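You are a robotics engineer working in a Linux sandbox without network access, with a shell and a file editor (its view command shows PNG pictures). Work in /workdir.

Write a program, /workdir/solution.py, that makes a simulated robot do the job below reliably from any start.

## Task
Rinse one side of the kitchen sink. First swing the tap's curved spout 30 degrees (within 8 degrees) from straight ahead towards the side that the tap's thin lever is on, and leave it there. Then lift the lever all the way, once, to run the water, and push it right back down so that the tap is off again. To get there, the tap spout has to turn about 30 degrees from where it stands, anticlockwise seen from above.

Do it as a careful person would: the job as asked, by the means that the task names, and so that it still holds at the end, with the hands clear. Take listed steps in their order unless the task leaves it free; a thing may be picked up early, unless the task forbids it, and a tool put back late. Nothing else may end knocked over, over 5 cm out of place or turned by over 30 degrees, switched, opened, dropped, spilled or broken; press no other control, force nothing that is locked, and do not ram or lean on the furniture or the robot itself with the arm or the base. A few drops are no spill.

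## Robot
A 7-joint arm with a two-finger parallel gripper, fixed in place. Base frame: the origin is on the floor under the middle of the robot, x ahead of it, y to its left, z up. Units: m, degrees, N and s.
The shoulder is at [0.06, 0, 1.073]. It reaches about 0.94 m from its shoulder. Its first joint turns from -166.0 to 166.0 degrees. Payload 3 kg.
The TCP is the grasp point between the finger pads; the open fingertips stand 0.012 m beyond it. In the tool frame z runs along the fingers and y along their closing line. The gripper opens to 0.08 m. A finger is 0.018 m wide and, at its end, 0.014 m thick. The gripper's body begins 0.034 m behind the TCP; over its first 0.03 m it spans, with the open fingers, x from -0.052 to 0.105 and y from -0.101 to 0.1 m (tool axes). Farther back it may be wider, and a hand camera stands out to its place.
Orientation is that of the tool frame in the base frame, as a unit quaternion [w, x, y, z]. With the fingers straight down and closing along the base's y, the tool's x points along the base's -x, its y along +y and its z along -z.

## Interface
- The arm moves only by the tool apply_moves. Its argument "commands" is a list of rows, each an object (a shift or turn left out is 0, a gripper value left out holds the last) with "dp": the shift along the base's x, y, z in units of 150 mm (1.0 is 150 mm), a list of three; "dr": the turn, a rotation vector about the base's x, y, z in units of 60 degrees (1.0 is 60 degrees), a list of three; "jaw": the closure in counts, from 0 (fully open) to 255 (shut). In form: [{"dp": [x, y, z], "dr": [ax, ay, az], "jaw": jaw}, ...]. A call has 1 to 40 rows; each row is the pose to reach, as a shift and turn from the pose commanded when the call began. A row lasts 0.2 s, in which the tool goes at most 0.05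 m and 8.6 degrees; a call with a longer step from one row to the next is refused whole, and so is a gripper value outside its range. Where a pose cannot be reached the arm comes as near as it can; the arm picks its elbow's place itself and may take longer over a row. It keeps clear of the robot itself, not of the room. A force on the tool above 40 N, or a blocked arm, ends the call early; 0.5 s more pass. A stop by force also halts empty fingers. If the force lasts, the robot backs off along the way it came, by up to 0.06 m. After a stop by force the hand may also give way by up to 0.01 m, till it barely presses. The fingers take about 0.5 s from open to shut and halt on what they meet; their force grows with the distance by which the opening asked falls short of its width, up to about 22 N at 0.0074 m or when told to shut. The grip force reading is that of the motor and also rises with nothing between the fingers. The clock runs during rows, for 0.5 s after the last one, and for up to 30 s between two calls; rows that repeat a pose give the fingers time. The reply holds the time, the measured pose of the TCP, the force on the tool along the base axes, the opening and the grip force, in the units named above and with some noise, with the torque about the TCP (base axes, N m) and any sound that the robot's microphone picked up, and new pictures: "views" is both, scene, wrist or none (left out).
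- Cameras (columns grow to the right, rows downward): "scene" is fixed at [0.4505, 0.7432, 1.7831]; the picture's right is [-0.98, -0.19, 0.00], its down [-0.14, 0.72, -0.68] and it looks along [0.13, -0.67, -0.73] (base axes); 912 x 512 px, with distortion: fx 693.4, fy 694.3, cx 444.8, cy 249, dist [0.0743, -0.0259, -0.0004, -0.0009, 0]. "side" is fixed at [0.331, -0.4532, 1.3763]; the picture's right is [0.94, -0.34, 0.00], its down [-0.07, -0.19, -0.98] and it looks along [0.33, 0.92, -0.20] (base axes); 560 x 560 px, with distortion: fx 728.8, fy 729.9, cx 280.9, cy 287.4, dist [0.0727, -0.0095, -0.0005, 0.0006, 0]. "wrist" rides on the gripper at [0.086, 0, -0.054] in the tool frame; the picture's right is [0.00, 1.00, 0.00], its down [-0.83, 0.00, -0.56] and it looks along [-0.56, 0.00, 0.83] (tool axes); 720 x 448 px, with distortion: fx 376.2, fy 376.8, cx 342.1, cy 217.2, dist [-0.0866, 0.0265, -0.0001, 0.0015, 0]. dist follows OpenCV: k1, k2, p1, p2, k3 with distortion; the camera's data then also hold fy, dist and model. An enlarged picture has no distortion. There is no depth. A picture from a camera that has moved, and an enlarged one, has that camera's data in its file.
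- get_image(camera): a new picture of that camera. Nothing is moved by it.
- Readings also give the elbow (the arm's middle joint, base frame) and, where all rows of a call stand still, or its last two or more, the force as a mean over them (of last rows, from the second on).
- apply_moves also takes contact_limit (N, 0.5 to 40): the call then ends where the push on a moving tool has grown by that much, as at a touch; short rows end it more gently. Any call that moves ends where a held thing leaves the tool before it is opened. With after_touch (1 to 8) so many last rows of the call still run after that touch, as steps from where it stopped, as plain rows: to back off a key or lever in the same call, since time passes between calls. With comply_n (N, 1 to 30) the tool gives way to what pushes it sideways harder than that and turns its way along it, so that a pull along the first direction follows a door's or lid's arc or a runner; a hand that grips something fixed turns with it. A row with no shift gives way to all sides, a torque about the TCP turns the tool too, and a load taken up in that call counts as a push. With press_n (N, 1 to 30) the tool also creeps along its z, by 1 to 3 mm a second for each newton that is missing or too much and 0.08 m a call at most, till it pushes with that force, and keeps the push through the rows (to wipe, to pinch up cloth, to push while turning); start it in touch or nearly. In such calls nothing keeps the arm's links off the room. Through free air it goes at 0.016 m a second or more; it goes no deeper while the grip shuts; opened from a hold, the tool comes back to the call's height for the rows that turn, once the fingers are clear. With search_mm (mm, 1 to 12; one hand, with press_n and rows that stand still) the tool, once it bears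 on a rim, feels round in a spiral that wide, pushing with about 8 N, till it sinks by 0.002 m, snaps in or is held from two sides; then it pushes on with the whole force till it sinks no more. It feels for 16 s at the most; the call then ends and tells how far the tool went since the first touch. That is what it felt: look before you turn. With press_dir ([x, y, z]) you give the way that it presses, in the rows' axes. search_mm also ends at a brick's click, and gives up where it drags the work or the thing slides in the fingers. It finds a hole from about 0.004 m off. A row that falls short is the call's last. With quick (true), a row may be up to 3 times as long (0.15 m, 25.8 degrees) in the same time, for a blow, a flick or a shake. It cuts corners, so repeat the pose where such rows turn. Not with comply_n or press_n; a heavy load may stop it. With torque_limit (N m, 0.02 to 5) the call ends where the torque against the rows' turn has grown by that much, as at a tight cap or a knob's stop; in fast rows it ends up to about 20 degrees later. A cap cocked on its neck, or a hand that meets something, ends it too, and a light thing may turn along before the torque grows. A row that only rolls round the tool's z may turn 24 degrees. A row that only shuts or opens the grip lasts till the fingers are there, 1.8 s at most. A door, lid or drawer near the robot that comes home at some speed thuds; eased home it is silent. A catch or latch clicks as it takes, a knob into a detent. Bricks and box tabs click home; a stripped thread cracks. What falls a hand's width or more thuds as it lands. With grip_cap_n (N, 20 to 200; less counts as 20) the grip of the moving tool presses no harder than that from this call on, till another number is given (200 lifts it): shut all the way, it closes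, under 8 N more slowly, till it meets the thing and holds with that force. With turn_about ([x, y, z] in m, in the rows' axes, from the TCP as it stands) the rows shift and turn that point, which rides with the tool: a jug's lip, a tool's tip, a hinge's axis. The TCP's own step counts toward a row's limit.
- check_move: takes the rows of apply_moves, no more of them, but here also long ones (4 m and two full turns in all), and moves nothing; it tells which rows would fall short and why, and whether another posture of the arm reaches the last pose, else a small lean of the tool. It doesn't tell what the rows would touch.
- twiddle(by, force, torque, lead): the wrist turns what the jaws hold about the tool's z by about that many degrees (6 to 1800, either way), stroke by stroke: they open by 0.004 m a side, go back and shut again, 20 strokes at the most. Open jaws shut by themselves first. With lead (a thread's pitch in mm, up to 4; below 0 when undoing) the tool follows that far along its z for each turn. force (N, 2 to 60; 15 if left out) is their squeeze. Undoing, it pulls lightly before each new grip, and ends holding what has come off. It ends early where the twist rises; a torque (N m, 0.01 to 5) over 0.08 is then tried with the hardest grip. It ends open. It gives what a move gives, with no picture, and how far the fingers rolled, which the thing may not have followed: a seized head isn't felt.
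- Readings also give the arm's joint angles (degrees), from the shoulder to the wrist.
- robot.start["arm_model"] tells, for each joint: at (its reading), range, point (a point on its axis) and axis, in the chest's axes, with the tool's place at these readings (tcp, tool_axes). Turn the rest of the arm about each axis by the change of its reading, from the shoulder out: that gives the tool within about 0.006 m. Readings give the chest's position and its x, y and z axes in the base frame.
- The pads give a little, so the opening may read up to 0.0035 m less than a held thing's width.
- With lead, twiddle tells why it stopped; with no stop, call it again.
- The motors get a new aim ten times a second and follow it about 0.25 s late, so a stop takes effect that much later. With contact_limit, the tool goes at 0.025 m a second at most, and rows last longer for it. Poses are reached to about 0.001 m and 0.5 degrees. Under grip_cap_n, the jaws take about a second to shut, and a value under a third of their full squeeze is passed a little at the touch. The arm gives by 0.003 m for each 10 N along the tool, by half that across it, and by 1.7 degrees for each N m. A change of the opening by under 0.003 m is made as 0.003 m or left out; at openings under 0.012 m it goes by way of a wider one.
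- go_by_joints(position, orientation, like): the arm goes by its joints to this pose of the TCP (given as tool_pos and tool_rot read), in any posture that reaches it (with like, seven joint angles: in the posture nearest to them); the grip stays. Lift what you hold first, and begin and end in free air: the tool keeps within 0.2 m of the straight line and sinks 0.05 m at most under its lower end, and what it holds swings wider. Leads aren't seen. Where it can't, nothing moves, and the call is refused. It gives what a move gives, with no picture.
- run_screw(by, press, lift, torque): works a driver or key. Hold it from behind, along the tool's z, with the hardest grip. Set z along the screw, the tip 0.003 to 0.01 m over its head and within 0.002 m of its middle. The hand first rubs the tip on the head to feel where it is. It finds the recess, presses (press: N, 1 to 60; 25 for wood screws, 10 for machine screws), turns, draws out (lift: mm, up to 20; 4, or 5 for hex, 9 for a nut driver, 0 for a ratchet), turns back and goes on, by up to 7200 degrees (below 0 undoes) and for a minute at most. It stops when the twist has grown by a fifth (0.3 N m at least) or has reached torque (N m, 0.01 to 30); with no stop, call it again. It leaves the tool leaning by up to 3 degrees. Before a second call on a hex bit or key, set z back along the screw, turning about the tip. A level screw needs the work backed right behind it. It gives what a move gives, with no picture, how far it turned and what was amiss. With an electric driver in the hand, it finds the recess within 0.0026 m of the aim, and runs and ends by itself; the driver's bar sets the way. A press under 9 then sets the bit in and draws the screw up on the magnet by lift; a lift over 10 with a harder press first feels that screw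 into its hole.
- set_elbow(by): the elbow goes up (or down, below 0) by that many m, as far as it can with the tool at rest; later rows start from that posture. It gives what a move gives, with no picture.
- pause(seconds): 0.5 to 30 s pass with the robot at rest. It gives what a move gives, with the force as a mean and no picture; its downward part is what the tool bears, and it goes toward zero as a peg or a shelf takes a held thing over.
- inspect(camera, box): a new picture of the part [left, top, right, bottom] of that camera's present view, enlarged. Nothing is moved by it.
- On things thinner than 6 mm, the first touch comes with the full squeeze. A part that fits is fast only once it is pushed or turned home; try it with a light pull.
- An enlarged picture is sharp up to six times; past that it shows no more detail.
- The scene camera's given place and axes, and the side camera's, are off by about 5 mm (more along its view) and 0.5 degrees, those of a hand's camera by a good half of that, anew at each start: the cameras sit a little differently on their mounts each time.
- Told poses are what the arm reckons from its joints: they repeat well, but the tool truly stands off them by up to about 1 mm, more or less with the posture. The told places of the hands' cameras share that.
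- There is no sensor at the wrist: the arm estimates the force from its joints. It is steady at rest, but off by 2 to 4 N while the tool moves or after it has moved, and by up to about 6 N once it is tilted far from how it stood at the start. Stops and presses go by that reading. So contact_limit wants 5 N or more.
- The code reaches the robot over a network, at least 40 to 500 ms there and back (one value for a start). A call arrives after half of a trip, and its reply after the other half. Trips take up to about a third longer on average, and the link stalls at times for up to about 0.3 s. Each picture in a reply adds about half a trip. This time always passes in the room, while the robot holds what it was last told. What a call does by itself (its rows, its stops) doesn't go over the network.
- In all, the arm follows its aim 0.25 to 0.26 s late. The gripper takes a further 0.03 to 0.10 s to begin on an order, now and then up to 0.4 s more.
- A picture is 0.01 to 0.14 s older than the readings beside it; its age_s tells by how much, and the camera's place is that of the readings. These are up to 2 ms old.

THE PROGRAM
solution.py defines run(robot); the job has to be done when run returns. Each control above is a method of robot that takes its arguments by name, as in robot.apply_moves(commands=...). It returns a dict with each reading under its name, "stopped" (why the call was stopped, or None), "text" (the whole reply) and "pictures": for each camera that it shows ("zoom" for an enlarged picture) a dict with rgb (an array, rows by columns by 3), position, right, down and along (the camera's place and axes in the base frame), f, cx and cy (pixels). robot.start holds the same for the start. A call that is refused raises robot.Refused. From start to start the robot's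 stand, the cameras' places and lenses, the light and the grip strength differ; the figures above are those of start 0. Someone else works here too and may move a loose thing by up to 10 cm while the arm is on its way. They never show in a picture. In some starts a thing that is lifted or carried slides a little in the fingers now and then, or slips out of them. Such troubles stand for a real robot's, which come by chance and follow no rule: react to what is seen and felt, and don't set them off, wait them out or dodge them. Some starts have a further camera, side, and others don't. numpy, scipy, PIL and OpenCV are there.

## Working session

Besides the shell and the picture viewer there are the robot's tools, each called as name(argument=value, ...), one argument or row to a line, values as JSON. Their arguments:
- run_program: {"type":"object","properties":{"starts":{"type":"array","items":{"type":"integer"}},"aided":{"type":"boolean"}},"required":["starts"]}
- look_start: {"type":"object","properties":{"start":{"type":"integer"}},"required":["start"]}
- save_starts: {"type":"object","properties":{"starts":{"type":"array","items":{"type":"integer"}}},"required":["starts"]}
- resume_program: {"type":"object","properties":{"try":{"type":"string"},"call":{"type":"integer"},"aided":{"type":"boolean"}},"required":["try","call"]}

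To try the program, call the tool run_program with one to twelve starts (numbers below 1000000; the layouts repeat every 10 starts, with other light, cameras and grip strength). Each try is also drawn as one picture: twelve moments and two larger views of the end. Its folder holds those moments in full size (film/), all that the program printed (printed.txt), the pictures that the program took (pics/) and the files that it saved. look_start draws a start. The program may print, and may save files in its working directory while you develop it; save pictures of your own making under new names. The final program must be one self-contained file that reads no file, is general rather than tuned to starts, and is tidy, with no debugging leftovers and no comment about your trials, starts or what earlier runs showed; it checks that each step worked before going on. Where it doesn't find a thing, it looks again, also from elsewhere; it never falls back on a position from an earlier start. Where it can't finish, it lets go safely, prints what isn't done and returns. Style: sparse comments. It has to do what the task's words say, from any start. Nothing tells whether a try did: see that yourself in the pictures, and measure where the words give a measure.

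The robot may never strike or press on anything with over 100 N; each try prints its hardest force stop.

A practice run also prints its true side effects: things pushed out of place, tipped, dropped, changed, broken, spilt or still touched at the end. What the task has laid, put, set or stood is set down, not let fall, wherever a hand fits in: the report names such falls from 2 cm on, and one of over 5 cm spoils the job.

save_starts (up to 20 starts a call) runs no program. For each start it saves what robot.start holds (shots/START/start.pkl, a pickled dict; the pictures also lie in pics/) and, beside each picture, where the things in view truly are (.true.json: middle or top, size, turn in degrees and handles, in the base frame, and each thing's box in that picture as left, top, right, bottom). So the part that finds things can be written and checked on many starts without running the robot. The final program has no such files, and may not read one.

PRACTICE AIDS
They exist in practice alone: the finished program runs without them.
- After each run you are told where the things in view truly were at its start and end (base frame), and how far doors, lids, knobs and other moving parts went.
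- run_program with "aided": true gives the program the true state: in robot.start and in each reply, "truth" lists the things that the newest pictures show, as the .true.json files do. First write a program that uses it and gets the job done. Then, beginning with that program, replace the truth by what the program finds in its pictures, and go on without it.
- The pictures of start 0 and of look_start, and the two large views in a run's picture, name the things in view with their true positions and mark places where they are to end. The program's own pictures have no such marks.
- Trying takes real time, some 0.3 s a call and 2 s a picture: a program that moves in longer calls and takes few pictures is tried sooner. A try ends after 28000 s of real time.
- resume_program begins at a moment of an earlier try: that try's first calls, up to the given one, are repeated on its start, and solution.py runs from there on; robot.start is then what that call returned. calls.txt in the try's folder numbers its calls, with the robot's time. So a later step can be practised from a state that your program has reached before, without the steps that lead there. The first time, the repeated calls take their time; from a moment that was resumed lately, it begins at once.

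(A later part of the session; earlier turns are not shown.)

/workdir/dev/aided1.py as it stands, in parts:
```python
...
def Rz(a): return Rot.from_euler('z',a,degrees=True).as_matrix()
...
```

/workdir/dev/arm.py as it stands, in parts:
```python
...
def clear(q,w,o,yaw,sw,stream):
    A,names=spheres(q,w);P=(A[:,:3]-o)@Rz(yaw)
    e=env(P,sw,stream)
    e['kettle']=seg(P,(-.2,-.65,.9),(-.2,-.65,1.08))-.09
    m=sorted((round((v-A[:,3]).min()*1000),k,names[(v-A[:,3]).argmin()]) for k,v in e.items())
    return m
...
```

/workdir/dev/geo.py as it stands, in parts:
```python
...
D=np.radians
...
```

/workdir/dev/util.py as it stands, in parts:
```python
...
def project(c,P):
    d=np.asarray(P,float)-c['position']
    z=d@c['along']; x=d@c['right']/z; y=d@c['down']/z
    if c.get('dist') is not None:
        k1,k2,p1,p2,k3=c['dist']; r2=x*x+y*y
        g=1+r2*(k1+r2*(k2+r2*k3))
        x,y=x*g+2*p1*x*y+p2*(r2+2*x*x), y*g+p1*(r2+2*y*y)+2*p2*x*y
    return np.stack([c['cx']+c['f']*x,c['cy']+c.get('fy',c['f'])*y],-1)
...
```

```bash
cd /workdir; cat > dev/sum1.py <<'E'
import sys,pickle,glob;sys.path.insert(0,'dev')
from arm import *
for f in sorted(glob.glob(sys.argv[1]+'/log.pkl')):
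    L=pickle.load(open(f,'rb'));sw=0;wat=False;worst={}
    s=''
    for t,r,o,yaw in L:
        if t=='swing':sw=30
        if t=='pull20':wat=True
        if t=='push1':wat=False
        for a,b,c in clear(r['joint angles'],r['width'],o,yaw,sw,wat):
            k=(b,'hand' if c=='hand' else 'arm')
            if a<worst.get(k,(999,))[0]: worst[k]=(a,t)
        if t.startswith('pu'):
            al=float(t[4:]);F=np.array(r['force'])@Rz(yaw);m=np.array([-np.cos(D(al)),0,-np.sin(D(al))])
            s+=f'{t[4:]}:{F@m:.1f}({np.linalg.norm(F):.0f}) '
        if t=='inL':q=r['joint angles']
    print(f,q);print('  ',*[f'{k[0]}/{k[1]}:{v[0]}@{v[1]}' for k,v in sorted(worst.items(),key=lambda x:x[1]) if v[0]<45]);print('  ',s)
E
python3 dev/sum1.py 'runs/004_*'
```

```text
runs/004_start1/log.pkl [17.7, 32.4, -16.9, 93.8, 104.2, 59.9, -36.0]
   arc/hand:21@open shelf/arm:21@preL~ wall/hand:22@inL deck/hand:25@inL2 stream/hand:28@push20 outlet/hand:29@inL2 outlet/arm:37@pull0 hub/hand:42@rel
   0:-2.3(5) 20:-6.4(9) 37:-6.1(8) 39:-4.0(6) 40.5:-6.1(8) 42:-7.5(9) 43.5:-11.2(12) 40:2.7(5) 20:6.0(9) 3:6.5(9) 1:7.7(10) -0.5:7.3(9) -2:8.4(10) -3.5:16.4(18) 
runs/004_start14/log.pkl [11.7, 31.7, -9.1, 93.7, 101.2, 56.9, -36.4]
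   arc/hand:21@swing wall/hand:22@inL shelf/arm:22@preL~ deck/hand:25@inL2 outlet/hand:28@inL2 stream/hand:28@push20 outlet/arm:36@pull0 hub/hand:43@rel
   0:0.8(1) 20:-3.7(4) 37:-3.5(4) 39:-4.8(5) 40.5:-5.0(5) 42:-6.3(7) 43.5:-10.4(11) 40:1.3(3) 20:7.4(9) 3:7.7(8) 1:8.5(10) -0.5:8.1(9) -2:9.9(11) -3.5:15.7(17) 
runs/004_start18/log.pkl [73.1, 43.0, -9.8, 75.8, 107.6, 42.0, -30.3]
   arc/hand:22@in wall/hand:24@inL deck/hand:25@inL2 outlet/hand:27@inL2 stream/hand:28@push20 outlet/arm:35@pull0 shelf/arm:37@preL~ hub/hand:42@rel
   0:0.1(1) 20:-4.1(6) 37:-4.9(5) 39:-3.6(4) 40.5:-3.3(4) 42:-8.2(9) 43.5:-10.9(12) 40:-0.3(1) 20:5.2(6) 3:7.6(8) 1:7.1(7) -0.5:7.8(8) -2:6.6(7) -3.5:11.5(12) 
runs/004_start19/log.pkl [0.8, 35.5, 17.4, 88.4, 96.0, 39.4, -37.8]
   arc/hand:21@open wall/hand:22@inL deck/hand:26@inL2 outlet/hand:28@inL2 stream/hand:28@push20 shelf/arm:33@preL~ outlet/arm:37@pull0 hub/hand:42@rel
   0:-2.2(4) 20:-7.6(8) 37:-6.5(10) 39:-7.4(10) 40.5:-8.1(10) 42:-8.1(9) 43.5:-11.9(14) 40:-0.6(3) 20:2.6(7) 3:4.2(5) 1:4.7(7) -0.5:3.6(7) -2:4.7(7) -3.5:9.3(11) 
runs/004_start2/log.pkl [22.1, 77.1, 75.5, 82.3, -12.0, 4.2, 22.1]
   arc/hand:22@in wall/hand:23@inL kettle/arm:25@outL2 outlet/arm:25@pull0 deck/hand:26@inL2 outlet/hand:27@inL2 stream/hand:28@push20 shelf/arm:37@preL~ hub/hand:42@rel
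   0:-3.4(5) 20:-4.8(10) 37:-4.8(7) 39:-3.2(6) 40.5:-4.2(6) 42:-6.9(9) 43.5:-10.2(13) 40:0.9(3) 20:4.8(9) 3:6.4(9) 1:7.7(10) -0.5:6.7(9) -2:7.2(10) -3.5:10.6(15) 
runs/004_start7/log.pkl [17.4, 32.3, -16.4, 93.9, 104.1, 59.9, -36.0]
   arc/hand:21@in wall/hand:22@inL shelf/arm:22@preL~ deck/hand:25@inL2 outlet/hand:29@inL2 stream/hand:29@push20 outlet/arm:37@pull0 hub/hand:42@rel
   0:1.0(2) 20:-3.5(5) 37:-3.0(4) 39:-4.7(5) 40.5:-4.0(4) 42:-7.8(9) 43.5:-11.5(12) 40:3.0(4) 20:6.6(8) 3:8.9(10) 1:9.1(10) -0.5:9.2(10) -2:10.3(11) -3.5:17.9(19) 
```

```bash
cd /workdir; python3 -c "
import pickle
Ls=[pickle.load(open(f'runs/004_start{s}/log.pkl','rb')) for s in (2,18,19)]
for rows in zip(*Ls):
    t=rows[0][0]
    if t in('back','lookR~','lookR','lookL','pre','in','swing','out','lookR2','preL~','preL','inL','pull39','inL2','push1','lookR3'):
        print(t.ljust(7),*[' '.join(f'{a:4.0f}' for a in r[1]['joint angles'])+f' ez{r[1][\"elbow\"][2]:.2f} |' for r in rows])
"
```

```text
back      27  -25    3  110    1   95   30 ez1.39 |   98   -0    2   82    0   98  100 ez1.39 |  -11  -25   -4  104   -2  101  -15 ez1.39 |
lookR~    36  -34   10  124    6   78   22 ez1.38 |   96  -10    1  100  -10   82   75 ez1.40 |   -6  -35    2  121    5   83  -13 ez1.38 |
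lookR~    46  -34   18  131   10   58   12 ez1.38 |   94  -18   -3  118  -16   60   49 ez1.40 |    1  -39    9  133   12   62  -12 ez1.37 |
lookR     53  -24   25  132   10   36    1 ez1.39 |   97  -23  -14  131  -19   37   21 ez1.40 |    8  -35   17  141   17   39  -12 ez1.38 |
lookL     76   37   52   60  -63   98   94 ez1.30 |  104   28    3   62  -36   87   87 ez1.31 |  -56  -32   95   93   -1   70   68 ez1.34 |
pre       38    7   57   96  -54   54   71 ez1.38 |   92    4   -0   97  -46   50   68 ez1.38 |  -30  -24   61  116  -11   34   43 ez1.38 |
in        41   20   55   91  -66   54   75 ez1.35 |   88   13   -2   93  -47   44   68 ez1.36 |  -56  -16   84  112  -22   28   50 ez1.38 |
swing      4   16   76  108  -39   20   27 ez1.37 |   72    4    4  110   -2   16    2 ez1.38 |   -9   -7   34  121   27   16  -27 ez1.40 |
out      -34   20  115  115  -40   27   28 ez1.38 |   71   -8    4  117    1   21    0 ez1.40 |   -6  -20   28  126   34   25  -31 ez1.40 |
lookR2   -38   43  117  122  -38   50    1 ez1.33 |   78  -16  -12  124   16   43  -36 ez1.40 |   -4  -23   12  128   32   52  -56 ez1.40 |
preL~    -24   43  100  116  -28   40   11 ez1.31 |   79   -3  -16  115   39   44  -32 ez1.39 |   -4   -8   10  120   44   52  -43 ez1.40 |
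preL~    -11   48   87  110  -19   29   22 ez1.28 |   75   10  -17  105   62   47  -26 ez1.37 |   -4    5   10  111   58   51  -31 ez1.38 |
preL       0   57   78  101  -11   19   32 ez1.23 |   73   23  -17   95   82   48  -16 ez1.33 |   -4   17   11  103   74   48  -20 ez1.35 |
inL       22   77   76   82  -12    4   22 ez1.12 |   73   43  -10   76  108   42  -30 ez1.25 |    1   36   17   88   96   39  -38 ez1.28 |
pull39    21   83   85   72  -19   49   -7 ez1.10 |   68   47  -11   68   81   74  -44 ez1.23 |   -1   39   14   81   65   70  -48 ez1.27 |
inL2      16   83   84   79  -20   52   -6 ez1.10 |   69   44  -12   75   78   78  -46 ez1.24 |   -2   37   14   87   62   73  -49 ez1.28 |
push1     19   84   85   76  -16   36    7 ez1.10 |   69   46  -10   71   91   67  -32 ez1.24 |   -2   38   16   84   75   63  -37 ez1.27 |
lookR3   -37   44  117  122  -39   50    1 ez1.33 |   82  -16  -15  124   14   42  -34 ez1.40 |   -4  -22   11  128   32   52  -55 ez1.40 |
```

```bash
cd /workdir; cat > dev/vis.py <<'E'
import cv2
import numpy as np
from scipy.ndimage import gaussian_filter1d, maximum_filter, uniform_filter1d
from scipy.optimize import least_squares
from scipy.spatial.transform import Rotation

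WORKTOP = 0.912
RIM_X, RIM_Y = (-0.460, 0.052), 0.270
TUBE, BEND, BEND_Z, OUTLET_Z = 0.012, 0.095, 0.259, 0.209
HUB = np.array([0.0, -0.060, 0.050])
ROD, ROD_LEAN, ROD_LENGTH = 0.005, 0.058, 0.104
RIM, BODY, SPOUT, LEVER = range(4)


def turn(axis, degrees):
    return Rotation.from_euler(axis, degrees, degrees=True).as_matrix()


def unit(v):
    return v / np.linalg.norm(v, axis=-1, keepdims=True)


def straight(a, b, count, radius, part):
    a, step = np.array(a, float), np.subtract(b, a) / count
    return [[*(a + (i + 0.5) * step), *step, radius, part] for i in range(count)]


def shape():
    """Short pieces of the rim and the tap's tubes: middle, span, radius, part."""
    (front, back), side, corner = RIM_X, RIM_Y, 0.03
    rows = straight([back, corner - side, 0], [back, side - corner, 0], 12, 0, RIM)
    rows += straight([back - corner, side, 0], [front + corner, side, 0], 12, 0, RIM)
    rows += straight([front, side - corner, 0], [front, corner - side, 0], 12, 0, RIM)
    rows += straight([front + corner, -side, 0], [back - corner, -side, 0], 12, 0, RIM)
    rows += straight([0, 0, 0.018], [0, 0, 0.066], 3, 0.021, BODY)
    rows += straight([0, -0.028, HUB[2]], [0, -0.068, HUB[2]], 3, 0.0155, BODY)
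    rows += straight([0, 0, 0.09], [0, 0, BEND_Z], 9, TUBE, BODY)
    bend = [[BEND * (np.cos(a) - 1), 0, BEND_Z + BEND * np.sin(a)] for a in np.linspace(0, np.pi, 19)]
    for a, b in zip(bend, bend[1:]):
        rows += straight(a, b, 1, TUBE, SPOUT)
    rows += straight(bend[-1], [-2 * BEND, 0, OUTLET_Z + 0.018], 3, TUBE, SPOUT)
    rows += straight([-2 * BEND, 0, OUTLET_Z + 0.016], [-2 * BEND, 0, OUTLET_Z + 0.002], 1, 0.013, SPOUT)
    rod = np.array([0, -ROD_LEAN, 1])
    rows += straight(HUB + 0.024 * rod, HUB + ROD_LENGTH * rod, 8, ROD, LEVER)
    rows = np.array(rows)
    return rows[:, :3], rows[:, 3:6], rows[:, 6], rows[:, 7].astype(int)


MIDDLE, SPAN, RADIUS, PART = shape()


def posed(swing, lift):
    middle, span = MIDDLE.copy(), SPAN.copy()
    for part, pivot, rot in ((SPOUT, 0, turn("z", swing)), (LEVER, HUB, turn("y", -lift))):
        own = PART == part
        middle[own] = (middle[own] - pivot) @ rot.T + pivot
        span[own] = span[own] @ rot.T
    return middle, span


class View:
    """A picture, with the names of the spout's and the lever's angles in it."""

    def __init__(self, camera, picture, swing="swing", lift="lift"):
        self.camera, self.data, self.swing, self.lift = camera, picture, swing, lift
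        self.axes = np.array([picture[k] for k in ("right", "down", "along")], float)
        rgb = cv2.GaussianBlur(picture["rgb"].astype(np.float32), (0, 0), 0.6)
        self.shade = np.log(rgb + 0.15 * rgb.mean())
        warmth = (rgb[..., 0] - rgb[..., 2]) / (rgb.sum(axis=2) + 30)
        self.wood = warmth
        self.marks = None

    def local(self, points, mount=None):
        local = (points - self.data["position"]) @ self.axes.T
        if mount is not None:
            local = local - mount[:3] + np.cross(local, np.radians(mount[3:]))
        return local

    def pixels(self, local):
        d = self.data
        depth = np.maximum(local[..., 2], 1e-3)
        x, y = np.clip(local[..., 0] / depth, -1.4, 1.4), np.clip(local[..., 1] / depth, -1.4, 1.4)
        k1, k2, p1, p2, k3 = d.get("dist", np.zeros(5))
        r2 = x * x + y * y
        gain = 1 + r2 * (k1 + r2 * (k2 + r2 * k3))
        u = x * gain + 2 * p1 * x * y + p2 * (r2 + 2 * x * x)
        v = y * gain + 2 * p2 * x * y + p1 * (r2 + 2 * y * y)
        return np.stack([d["cx"] + d["f"] * u, d["cy"] + d.get("fy", d["f"]) * v], axis=-1)

    def shows(self, local, margin=3):
        uv = self.pixels(local)
        size = np.array(self.wood.shape[::-1])
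        return (local[..., 2] > 0.03) & np.all((uv > margin) & (uv < size - 1 - margin), axis=-1)


def sample(image, uv):
    flat = uv.reshape(len(uv), -1, 2).astype(np.float32)
    out = cv2.remap(image, flat, None, cv2.INTER_LINEAR, borderMode=cv2.BORDER_REPLICATE)
    return out.reshape(uv.shape[:-1] + image.shape[2:])


def sink_candidates(views, count=8, cell=0.01, half=1.5):
    """Places and headings at which the wood around a steel rim is seen from above."""
    ticks = np.arange(-half, half, cell)
    x, y = np.meshgrid(ticks, ticks)
    plane = np.dstack([x, y, np.full_like(x, WORKTOP)])
    slope, cover = np.zeros((2,) + x.shape, np.float32), np.zeros(x.shape, np.float32)
    for view in views:
        local = view.local(plane)
        seen = cv2.erode(view.shows(local).astype(np.float32), np.ones((3, 3)))
        top = sample(cv2.GaussianBlur(view.wood, (0, 0), 1.5), view.pixels(local))
        grad = np.array(np.gradient(top)[::-1])
        slope += grad / np.maximum(np.hypot(*grad) / 0.05, 1) * seen
        cover += seen
    slope = [cv2.GaussianBlur(s / np.sqrt(np.maximum(cover, 1)), (0, 0), 1.2) for s in slope]
    rim = PART == RIM
    points = (MIDDLE[rim, None] + SPAN[rim, None] * np.arange(-0.4, 0.5, 0.2)[:, None]).reshape(-1, 3)
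    outward = np.repeat(unit(np.cross(SPAN[rim], [0, 0, 1])), 5, axis=0)
    size, headings, scores = int(0.56 / cell), np.arange(-180, 180, 3), []
    for yaw in headings:
        rot = turn("z", yaw)
        col, row = (np.rint(points @ rot.T / cell).astype(int) + size).T[:2]
        score = 0
        for image, weights in zip(slope, (outward @ rot.T).T):
            kernel = np.zeros((2 * size + 1,) * 2, np.float32)
            np.add.at(kernel, (row, col), weights)
            score = score + cv2.filter2D(image, -1, kernel, borderType=cv2.BORDER_CONSTANT)
        in_front = x * rot[0, 0] + y * rot[1, 0] > 0.45
        scores.append(score * (in_front & (np.hypot(x, y) < 1.2)))
    scores = np.array(scores)
    peaks = np.argwhere((scores == maximum_filter(scores, (5, 9, 9), mode="wrap")) & (scores > 0))
    peaks = peaks[np.argsort(-scores[tuple(peaks.T)])[:count]]
    return [(np.array([ticks[c], ticks[r], WORKTOP, headings[h]]), scores[h, r, c]) for h, r, c in peaks]


class Tap:
    """The tap's place and angles, and the cameras' mounting errors, fitted to pictures."""

    def __init__(self, place):
        self.values, self.priors, self.views = {}, {}, []
        self.expect("place", place, [0.05, 0.05, 0.02, 5])
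        self.expect("swing", 0, 10)
        self.expect("lift", 0, 3)

    def expect(self, name, value, spread):
        self.values[name] = np.array(value, float, ndmin=1)
        self.priors[name] = self.values[name].copy(), np.array(spread, float, ndmin=1)

    def pieces(self, view, values):
        place, mount = values["place"], values[view.camera]
        middle, span = posed(values[view.swing][0], values[view.lift][0])
        rot = turn("z", place[3])
        middle, span = middle @ rot.T + place[:3], span @ rot.T
        local = view.local(middle, mount)
        return local, view.local(middle + span, mount) - local

    def evidence(self, view, values, reach, parts=(RIM, BODY, SPOUT, LEVER)):
        """How well each piece in sight fits when shifted sideways by up to reach steps."""
        local, span = self.pieces(view, values)
        sight = unit(local)
        across = np.cross(span, sight)
        usable = np.linalg.norm(across, axis=1) > 0.4 * np.linalg.norm(span, axis=1)
        across = unit(across)
        usable &= view.shows(local + across * RADIUS[:, None]) & view.shows(local - across * RADIUS[:, None])
        depth = sight @ local.T
        miss = np.sqrt(np.maximum(np.sum(local ** 2, axis=1) - depth ** 2, 0))
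        nearer = (depth > 0) & (depth < np.diag(depth)[:, None] - 0.03) & (RADIUS > 0)
        usable &= ~np.any(nearer & (miss < 1.1 * RADIUS + 0.5 * RADIUS[:, None]), axis=1)
        index = np.flatnonzero(usable & np.isin(PART, parts))
        if not len(index):
            return index, None, None, None, None
        local, span, across, radius = local[index], span[index], across[index], RADIUS[index]
        uv = view.pixels(local)
        along = view.pixels(local + span / 2) - view.pixels(local - span / 2)
        normal = unit(along[:, ::-1] * [-1, 1])
        scale = np.sum((view.pixels(local + 1e-3 * across) - uv) * normal, axis=1) / 1e-3
        normal, scale = normal * np.sign(scale)[:, None], np.abs(scale)
        step = np.maximum(0.7, 0.0003 * scale)
        offsets = np.arange(-reach - 9, reach + 10)
        strip = np.linspace(-0.5, 0.5, 11)[None, :, None, None] * along[:, None, None]

        def slopes(image, shift):
            distance = shift[:, None] + offsets * step[:, None]
            grid = uv[:, None, None] + strip + distance[:, None, :, None] * normal[:, None, None]
            return np.gradient(sample(image, grid).mean(axis=1), axis=1)

        fit = 0
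        for side in (-1, 1):
            edge = np.linalg.norm(slopes(view.shade, side * radius * scale), axis=2)
            edge = edge / (edge + 0.03)
            beyond = np.roll(uniform_filter1d(edge, 5, axis=1), -side * 6, axis=1)
            fit = fit + (edge - beyond) / 2
        rim = np.tanh(slopes(view.wood, 0 * radius) / 0.02)
        fit = np.where(radius[:, None] > 0, fit, rim)
        return index, uv, normal, step, gaussian_filter1d(fit, 0.8, axis=1)[:, 8:-8]

    def mark(self, view, reach):
        index, uv, normal, step, fit = self.evidence(view, self.values, reach)
        if not len(index):
            view.marks = None
            return
        offsets = np.arange(-reach, reach + 1)
        best = np.argmax(fit[:, 1:-1] - 0.1 * (offsets / reach) ** 2, axis=1)
        left, peak, right = (fit[np.arange(len(index)), best + k] for k in range(3))
        shift = offsets[best] + np.clip((right - left) / (2 * np.maximum(2 * peak - left - right, 1e-6)), -0.5, 0.5)
        weight = np.clip((peak - 0.1) / 0.3, 0, 1) * np.where(PART[index] == RIM, 0.5, 1)
        view.marks = index, uv + normal * (shift * step)[:, None], normal / step[:, None], weight

    def misfit(self, view, values):
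        index, uv, normal, _ = view.marks
        return np.sum((view.pixels(self.pieces(view, values)[0][index]) - uv) * normal, axis=1)

    def solve(self, tolerance):
        views = [v for v in self.views if v.marks is not None]
        names = list(self.values)
        cuts = np.cumsum([len(self.values[n]) for n in names])[:-1]
        mean, spread = (np.concatenate([self.priors[n][k] for n in names]) for k in (0, 1))

        def residuals(z):
            values = dict(zip(names, np.split(mean + z * spread, cuts)))
            out = [z]
            for view in views:
                miss = self.misfit(view, values) / tolerance
                out.append(view.marks[3] * np.sign(miss) * np.sqrt(np.log1p(miss ** 2)))
            return np.concatenate(out)

        start = (np.concatenate([self.values[n] for n in names]) - mean) / spread
        z = least_squares(residuals, start, method="lm", max_nfev=8 * len(start), xtol=1e-3, ftol=1e-3).x
        self.values = dict(zip(names, np.split(mean + z * spread, cuts)))

    def add(self, views, reaches=(40, 24, 12, 6, 4)):
        for view in views:
            if view.camera not in self.values:
                shift, tilt = (0.003, 0.3) if view.camera == "wrist" else (0.006, 0.5)
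                self.expect(view.camera, np.zeros(6), [shift] * 3 + [tilt] * 3)
        self.views += views
        for reach in reaches:
            for view in self.views:
                self.mark(view, reach if view in views else 4)
            self.solve(max(1.0, reach / 6))

    def support(self, view, part):
        """The share of a part's pieces in sight that the picture bears out, and their number."""
        if view.marks is None:
            return 0.0, 0
        index, _, _, weight = view.marks
        own = PART[index] == part
        good = own & (weight > 0.25) & (np.abs(self.misfit(view, self.values)) < 2.5)
        return good.sum() / max(own.sum(), 1), int(own.sum())
E
cat > dev/t_coarse.py <<'E'
import sys,pickle,json,glob,time;sys.path.insert(0,'dev')
from vis import *
def truth(s):
    for f in glob.glob(f'shots/{s}/pics/*.true.json'):
        T={t['name']:t for t in json.load(open(f))['things']}
        if 'tap lever' in T and 'tap spout' in T:
            ax=T['tap lever']['axis'];return np.array([*T['tap spout']['pivot'][:2],.912,np.degrees(np.arctan2(ax[1],ax[0]))+90])
if __name__=='__main__':
  for s in range(20):
    d=pickle.load(open(f'shots/{s}/start.pkl','rb'));T=truth(s);line=f'{s:2d}'
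    for cams in(['scene'],['scene','wrist']):
        t0=time.time()
        c=sink_candidates([View(k,d['pictures'][k]) for k in cams])
        e=[np.hypot(*(p-T)[:2]) for p,_ in c];k=int(np.argmin(e))
        line+=f' | rank {k} err {e[k]*1000:3.0f} {c[k][0][3]-T[3]:2.0f} sc {c[k][1]:.1f} next {c[1 if k==0 else 0][1]:.1f} t{time.time()-t0:.1f}'
    print(line)
E
python3 dev/t_coarse.py
```

```text
 0 | rank 0 err  11  0 sc 3.3 next 2.4 t1.7 | rank 0 err   4  0 sc 7.2 next 4.9 t1.4
 1 | rank 0 err  17  0 sc 2.6 next 2.4 t1.5 | rank 0 err   4  0 sc 5.5 next 4.1 t1.4
 2 | rank 1 err  14  0 sc 2.3 next 2.4 t1.5 | rank 1 err  14  0 sc 2.5 next 2.5 t1.4
 3 | rank 0 err  17  0 sc 4.0 next 2.8 t1.5 | rank 0 err  14  0 sc 7.5 next 3.9 t1.5
 4 | rank 0 err  12  0 sc 2.6 next 2.2 t1.5 | rank 0 err   4  0 sc 5.2 next 4.0 t1.4
 5 | rank 0 err  17  0 sc 3.3 next 2.8 t1.4 | rank 0 err  17  0 sc 3.6 next 3.1 t1.4
 6 | rank 0 err  11  0 sc 4.7 next 3.0 t1.4 | rank 0 err   4  0 sc 8.2 next 4.2 t1.4
 7 | rank 0 err  11  0 sc 3.6 next 2.7 t1.5 | rank 0 err   4  0 sc 5.6 next 4.2 t1.4
 8 | rank 0 err  10  0 sc 2.4 next 2.3 t1.5 | rank 0 err  10  0 sc 3.3 next 3.2 t1.5
 9 | rank 0 err  17  0 sc 3.5 next 2.8 t1.5 | rank 0 err  14  0 sc 4.5 next 3.8 t1.4
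10 | rank 0 err  31  0 sc 3.3 next 3.0 t1.5 | rank 0 err  26  0 sc 3.7 next 3.1 t1.4
11 | rank 0 err  11  0 sc 2.9 next 2.2 t1.5 | rank 0 err  14  0 sc 4.7 next 3.6 t1.4
12 | rank 0 err  26  0 sc 3.2 next 2.4 t1.5 | rank 0 err  18  0 sc 4.8 next 4.4 t1.4
13 | rank 0 err  24  0 sc 2.9 next 2.8 t1.5 | rank 0 err  14  0 sc 4.1 next 3.7 t1.5
14 | rank 0 err   6  0 sc 3.8 next 2.7 t1.5 | rank 0 err   4  0 sc 4.7 next 3.5 t1.4
15 | rank 0 err  10  0 sc 3.3 next 2.7 t1.4 | rank 0 err  10  0 sc 3.8 next 3.2 t1.4
16 | rank 0 err  11  0 sc 2.4 next 2.4 t1.5 | rank 0 err  11  0 sc 3.4 next 3.3 t1.4
17 | rank 0 err   4  0 sc 3.7 next 2.6 t1.5 | rank 0 err   4  0 sc 6.1 next 4.3 t1.3
18 | rank 2 err  12  0 sc 2.3 next 2.4 t1.4 | rank 0 err   4  0 sc 4.7 next 3.3 t1.3
19 | rank 0 err  17  0 sc 2.2 next 2.1 t1.4 | rank 0 err  17  0 sc 3.0 next 2.9 t1.3
```

```bash
cd /workdir; python3 - <<'E'
s=open('dev/vis.py').read()
old=s[s.index("        score = 0\n"):s.index("        in_front =")]
new='''        sides = []
        for axis in (0, 1):
            kernel = np.zeros((2 * size + 1,) * 2, np.float32)
            np.add.at(kernel, (row, col), outward[:, axis])
            image = np.float32(slope[0] * rot[0, axis] + slope[1] * rot[1, axis])
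            sides.append(cv2.filter2D(image, -1, kernel, borderType=cv2.BORDER_CONSTANT).clip(0))
        score = np.sqrt(sides[0] * sides[1])
'''
s=s.replace(old,new)
open('dev/vis.py','w').write(s)
E
cat > dev/t_stage2.py <<'E'
import sys,pickle,time;sys.path.insert(0,'dev')
from t_coarse import *
for s in range(20):
    d=pickle.load(open(f'shots/{s}/start.pkl','rb'));T=truth(s);line=f'{s:2d}'
    t0=time.time()
    c=sink_candidates([View(k,d['pictures'][k]) for k in ['scene']],4)
    for p,sc in c[:3]:
        tap=Tap(p);v=View('scene',d['pictures']['scene']);tap.add([v],(16,8,4))
        e=(tap.values['place']-T)*[1000,1000,1000,1]
        sup=[tap.support(v,k) for k in range(4)]
        line+=f' | {sc:.1f} '+(' '.join(f'{a:.0f}' for a in e) if abs(e).max()<60 else 'x')+' '+' '.join(f'{a*n:.0f}/{n}' for a,n in sup)
    print(line,f't{time.time()-t0:.1f}')
E
python3 dev/t_stage2.py
cat > dev/t_fine.py <<'E'
import sys,pickle,time,glob;sys.path.insert(0,'dev')
from vis import *
np.set_printoptions(suppress=True,precision=1,linewidth=200)
rng=np.random.default_rng(0)
for f in sorted(glob.glob('runs/004_*/log.pkl')):
    L=pickle.load(open(f,'rb'));o,yaw=L[0][2:];T=np.array([o[0],o[1],.912,yaw])
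    P={t:r['pictures']['wrist'] for t,r,_,_ in L if r.get('pictures')}
    tap=Tap(T+rng.normal(size=4)*[.012,.012,.004,1.2]);t0=time.time()
    def rep(tag): print('  ',tag,(tap.values['place']-T)*[1000,1000,1000,1],tap.values['wrist']*[1000,1000,1000,10,10,10],{k:round(float(v[0]),1) for k,v in tap.values.items() if len(v)==1},f't{time.time()-t0:.1f}')
    print(f)
    tap.add([View('wrist',P[k]) for k in('lookR','lookL')]);rep('RL')
    tap.expect('swung',30,5)
    tap.add([View('wrist',P[k],'swung') for k in('lookR2',)],(12,6,4))
    tap.add([View('wrist',P[k],'swung') for k in('preL','preL2')],(12,6,4));rep('preL')
    print('    ',*[' '.join(f'{a*n:.0f}/{n}' for a,n in[tap.support(v,k) for k in range(4)])+' |' for v in tap.views])
E
python3 dev/t_fine.py
```

```text
 0 | 1.6 1 2 -8 -0 0/23 11/14 17/21 8/8 | 1.1 x 8/26 0/0 6/8 0/0 | 0.7 x 2/47 2/2 0/0 0/0 t1.7
 1 | 1.1 -5 7 -6 -2 0/18 15/15 21/22 7/8 | 1.1 x 0/17 0/0 3/20 0/0 | 0.6 x 0/39 7/15 4/18 1/8 t1.7
 2 | 1.1 x 2/16 0/0 4/19 0/0 | 1.1 7 -9 -6 5 1/20 14/14 16/16 0/2 | 0.8 x 2/33 0/7 3/9 8/8 t1.7
 3 | 2.0 -7 11 -6 2 4/29 14/14 22/22 8/8 | 1.3 x 2/29 3/15 3/13 7/8 | 0.7 x 0/47 10/15 9/17 1/5 t1.7
 4 | 1.2 8 1 -13 -1 0/18 12/15 22/22 8/8 | 1.0 x 7/21 0/2 4/22 0/0 | 0.7 x 5/42 6/12 5/22 0/0 t1.7
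 5 | 1.6 -6 -6 -10 1 0/26 15/15 14/18 8/8 | 1.3 x 7/28 4/11 6/22 0/4 | 0.7 x 3/46 3/7 4/12 0/8 t1.6
 6 | 2.3 3 3 -8 -0 9/35 11/14 22/22 7/8 | 1.5 x 1/35 2/12 5/17 0/0 | 0.9 x 3/46 7/14 4/22 2/8 t1.6
 7 | 1.8 -5 2 -8 -1 0/26 11/14 22/22 8/8 | 1.3 x 1/26 5/15 8/18 0/2 | 0.7 x 3/47 3/15 8/19 6/8 t1.6
 8 | 1.2 -10 1 -8 5 2/21 12/14 17/17 1/1 | 1.1 x 8/21 0/2 4/22 0/0 | 1.0 x 7/47 3/8 7/12 3/8 t1.6
 9 | 1.6 4 1 -16 -4 3/27 15/15 14/18 8/8 | 1.3 x 7/28 1/10 4/22 0/0 | 0.7 x 3/47 8/12 7/22 0/0 t1.5
10 | 1.6 22 -7 -33 -1 9/27 11/14 14/17 2/2 | 1.4 x 8/27 4/10 7/22 0/0 | 0.7 x 5/46 1/7 12/12 6/8 t1.7
11 | 1.4 -3 -1 -7 -2 2/21 12/15 17/17 1/2 | 1.0 x 0/17 0/0 10/21 0/0 | 0.8 x 10/46 4/13 0/4 0/8 t1.6
12 | 1.6 3 -1 -10 -1 0/29 12/13 22/22 7/8 | 1.1 x 1/30 3/5 0/13 8/8 | 0.6 x 9/45 0/13 6/22 1/8 t1.9
13 | 1.4 12 -19 -27 -4 2/24 15/15 22/22 8/8 | 1.3 x 7/24 0/8 6/22 2/8 | 0.6 x 8/46 8/12 10/22 0/1 t1.7
14 | 1.7 3 -3 5 -5 3/28 15/15 12/17 0/0 | 1.2 x 10/31 5/12 6/22 0/0 | 0.8 x 0/24 5/15 6/17 0/0 t1.8
15 | 1.6 -8 2 -19 4 1/29 11/14 15/16 5/8 | 1.3 x 1/32 0/0 8/14 2/8 | 1.0 x 2/47 0/8 0/0 0/0 t1.7
16 | 1.0 x 0/13 0/0 5/18 0/0 | 1.0 -5 6 1 -1 0/15 12/15 22/22 7/8 | 0.6 x 7/45 0/12 1/17 0/8 t1.8
17 | 1.8 18 -5 -23 -4 2/28 15/15 20/22 8/8 | 1.2 x 3/28 0/12 6/22 1/8 | 0.7 x 3/46 5/12 8/22 0/0 t1.7
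18 | 1.1 2 7 2 -1 0/17 12/15 20/22 8/8 | 1.0 x 0/48 3/12 4/22 0/0 | 0.9 x 2/21 0/0 2/18 0/0 t1.8
19 | 0.8 -2 5 -11 -1 0/16 14/15 22/22 8/8 | 0.8 x 0/17 0/0 5/19 0/0 | 0.6 x 5/43 3/12 4/22 0/0 t1.8
runs/004_start1/log.pkl
   RL [ 1.5  2.8 -3.6  2. ] [ 0.8  2.8  7.1 -2.2  0.3 -0.5] {'swing': -2.1, 'lift': 0.9} t0.2
   preL [ 1.6  1.1 -5.7 -0.5] [ 2.3  1.3  9.6 -3.2 -3.8  1.2] {'swing': 0.3, 'lift': -0.5, 'swung': 30.0} t0.7
     0/21 13/15 21/22 8/8 | 0/20 14/15 20/22 8/8 | 0/20 13/14 18/18 8/8 | 0/5 9/12 1/2 8/8 | 0/2 12/12 0/0 8/8 |
runs/004_start14/log.pkl
   RL [ 1.3  0.8 -9.4 -1.2] [-0.8 -0.8 -3.1  1.2 -1.5 -2.4] {'swing': 1.3, 'lift': -0.2} t0.2
   preL [ 1.2  0.2 -3.4 -1.5] [ 1.4  4.3 -5.3  0.4 -4.8 -0. ] {'swing': 1.2, 'lift': -0.9, 'swung': 30.9} t0.6
     0/23 15/15 22/22 8/8 | 0/21 15/15 22/22 8/8 | 0/21 11/14 17/17 8/8 | 0/6 7/13 0/3 8/8 | 0/3 11/12 0/0 8/8 |
runs/004_start18/log.pkl
   RL [ 2.8 -3.3 -5.  -1. ] [-2.8 -0.3 -0.8  0.7 -3.3 -3. ] {'swing': 0.9, 'lift': 0.3} t0.2
   preL [ 4.4 -4.3 -1.1 -2.2] [-4.4 -0.2 -1.4 -5.2 -3.5 -3.1] {'swing': 2.1, 'lift': -0.6, 'swung': 32.2} t0.5
     0/22 13/15 22/22 8/8 | 0/20 13/15 22/22 8/8 | 0/21 10/14 18/18 8/8 | 0/6 12/14 2/2 8/8 | 0/3 9/11 0/0 8/8 |
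runs/004_start19/log.pkl
   RL [-0.7  0.3 -7.2 -2.3] [-0.5 -0.8 -2.2 -0.7 -0.5 -0.4] {'swing': 2.3, 'lift': -1.2} t0.2
   preL [-0.4  3.3 -9.  -1.3] [ 2.3 -2.4 -0.3 -1.4 -0.5  0.5] {'swing': 1.1, 'lift': -1.0, 'swung': 30.8} t0.6
     0/23 13/15 22/22 8/8 | 0/20 15/15 21/22 8/8 | 0/21 11/14 18/18 8/8 | 0/5 9/12 1/3 8/8 | 0/2 10/12 0/0 8/8 |
runs/004_start2/log.pkl
   RL [ 2.7 -0.8 -8.1 -2.4] [ 1.4 -0.7 -2.6 -1.8  0.3 -2.2] {'swing': 2.1, 'lift': -0.5} t0.2
   preL [-2.   2.4 -5.5  1.4] [ 4.1  2.8 -6.   1.9  3.6 -1.7] {'swing': -1.6, 'lift': -0.6, 'swung': 28.6} t0.7
     0/23 15/15 21/22 8/8 | 0/21 14/15 21/22 8/8 | 0/22 14/14 17/17 8/8 | 0/5 0/12 0/3 8/8 | 0/3 11/12 1/1 8/8 |
runs/004_start7/log.pkl
   RL [ 1.5 -2.4 -7.6 -3.7] [-0.3  0.6  1.4 -1.1 -1.2 -3. ] {'swing': 3.3, 'lift': -1.7} t0.2
   preL [ 1.4  1.3 -6.5 -2.1] [ 3.5  1.1  1.1 -1.8 -1.7 -1.7] {'swing': 1.6, 'lift': -1.0, 'swung': 31.3} t0.6
     0/22 13/15 22/22 8/8 | 0/20 15/15 22/22 8/8 | 0/21 10/14 17/17 8/8 | 0/5 9/12 3/3 8/8 | 0/2 11/12 0/0 8/8 |
```

```bash
cd /workdir; sed -i 's/rim = np.tanh(slopes(view.wood, 0 \* radius) \/ 0.02)/rim = np.tanh(-slopes(view.wood, 0 * radius) \/ 0.02)/' dev/vis.py
cat > dev/calib.py <<'E'
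import sys,pickle,time,glob;sys.path.insert(0,'dev')
import vis
from vis import *
np.set_printoptions(suppress=True,precision=1,linewidth=200)
taps=[]
for f in sorted(glob.glob('runs/004_*/log.pkl')):
    L=pickle.load(open(f,'rb'));o,yaw=L[0][2:];T=np.array([o[0],o[1],.912,yaw])
    R={t:r for t,r,_,_ in L if r.get('pictures')}
    tap=Tap(T+[0,0,-.004,0]);vs=[]
    for t,r in R.items():
        tr={x['name']:x['now'] for x in r['truth'] if 'now' in x}
        tap.expect('s'+t,tr['tap spout'],.05);tap.expect('l'+t,tr['tap lever'],.05)
        vs.append(View('wrist',r['pictures']['wrist'],'s'+t,'l'+t))
    tap.add(vs,(16,8,5));tap.T=T;taps.append(tap)
    print((tap.values['place']-T)*[1000,1000,1000,1],tap.values['wrist']*[1000,1000,1000,10,10,10])
# radii
base=vis.RADIUS.copy()
groups={'body':range(48,51),'hub':range(51,54),'riser':range(54,63),'arc':range(63,81),'drop':range(81,84),'aer':[84],'rodlow':range(85,89),'rodtop':range(89,93)}
tab={g:[] for g in groups};ds=np.arange(-.002,.0011,.00025)
for d in ds:
    vis.RADIUS[:]=np.where(base>0,base+d,0);acc={g:[] for g in groups}
    for tap in taps:
        for v in tap.views:
            idx,_,_,_,fit=tap.evidence(v,tap.values,4)
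            for g,r in groups.items(): acc[g]+=list(fit[np.isin(idx,list(r))].max(axis=1))
    for g in groups: tab[g].append(np.mean(acc[g]))
vis.RADIUS[:]=base
for g in groups: print(g,'best r',round((base[groups[g][0]]+ds[np.argmax(tab[g])])*1000,2),round(max(tab[g]),2))
M0=vis.MIDDLE.copy();H0=vis.HUB.copy();ix=np.arange(len(M0))
names='hubz bendz bend rody lean rimback rimy rimz'.split()
def setd(d):
    M=M0.copy();vis.HUB[2]=H0[2]+d[0]
    M[51:54,2]+=d[0];M[85:,2]+=d[0];M[63:85,2]+=d[1]
    M[63:81]+=d[2]/BEND*(M0[63:81]-[0,0,BEND_Z]);M[81:85,0]-=2*d[2]
    M[85:,1]+=d[3]+d[4]*(M0[85:,2]-.14)*10
    M[:12,0]+=d[5];M[12:24,1]+=d[6];M[36:48,1]-=d[6];M[:48,2]+=d[7]
    vis.MIDDLE[:]=M
def res(x):
    setd(x[:8]/1000);out=[]
    for i,tap in enumerate(taps):
        m=x[8+8*i:16+8*i];val=dict(tap.values);val['wrist']=m[:6]*[.001,.001,.001,.1,.1,.1];val['place']=tap.T+[m[6]/1000,m[7]/1000,0,0]
        out.append(m/[3,3,4,3,3,3,.6,.6])
        for v in tap.views:
            e=tap.misfit(v,val);out.append(v.marks[3]*np.sign(e)*np.sqrt(np.log1p(e*e)))
    return np.concatenate(out)
x0=np.r_[np.zeros(8),np.concatenate([np.r_[t.values['wrist']*[1000,1000,1000,10,10,10],0,0] for t in taps])];x0[[0,1,7]]=-4
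x=least_squares(res,x0,max_nfev=30).x
print(dict(zip(names,np.round(x[:8],1).tolist())));print(x[8:].reshape(-1,8))
E
python3 dev/calib.py
```

```text
[ 1.8 -1.5 -4.5  0.3] [-2.5  3.3  9.6 -1.9 -0.7  0.9]
[ 1.   1.5 -3.  -0.3] [ 2.8  3.3 -5.6 -0.6 -5.1  0.5]
[ 0.3 -1.  -2.1 -0.2] [ 0.4 -1.6 -3.6 -2.8 -3.1 -1.2]
[ 0.   0.1 -5.7 -0.2] [ 0.8  0.  -1.7 -1.  -2.2  2. ]
[ 0.9  1.3 -5.2  0. ] [ 1.4  3.  -3.5  2.   3.5 -1.1]
[ 1.4  0.2 -3.2 -0.3] [ 1.7  2.2  0.2 -1.3 -0.7 -0.7]
body best r 21.0 0.41
hub best r 13.5 0.34
riser best r 11.25 0.58
arc best r 11.25 0.46
drop best r 11.5 0.61
aer best r 13.0 0.55
rodlow best r 5.5 0.61
rodtop best r 5.0 0.63
{'hubz': -2.2, 'bendz': -6.4, 'bend': -0.2, 'rody': -0.0, 'lean': -0.8, 'rimback': -1.4, 'rimy': -1.0, 'rimz': -1.7}
[[-0.7  3.4  9.7  0.8 -1.5  2.5  1.3 -0.7]
 [ 1.   4.  -3.7  3.5 -3.1  0.   0.6  1.1]
 [-0.5 -1.  -0.3  0.5 -2.  -1.7  0.1 -1. ]
 [-0.2 -0.8 -0.1 -3.1 -1.1  1.8 -0.2 -0.1]
 [ 2.1  2.7 -2.   0.9  3.  -1.2  0.5  1.3]
 [-0.2  1.9  1.8 -0.8  1.5 -1.5  1.  -0.1]]
```

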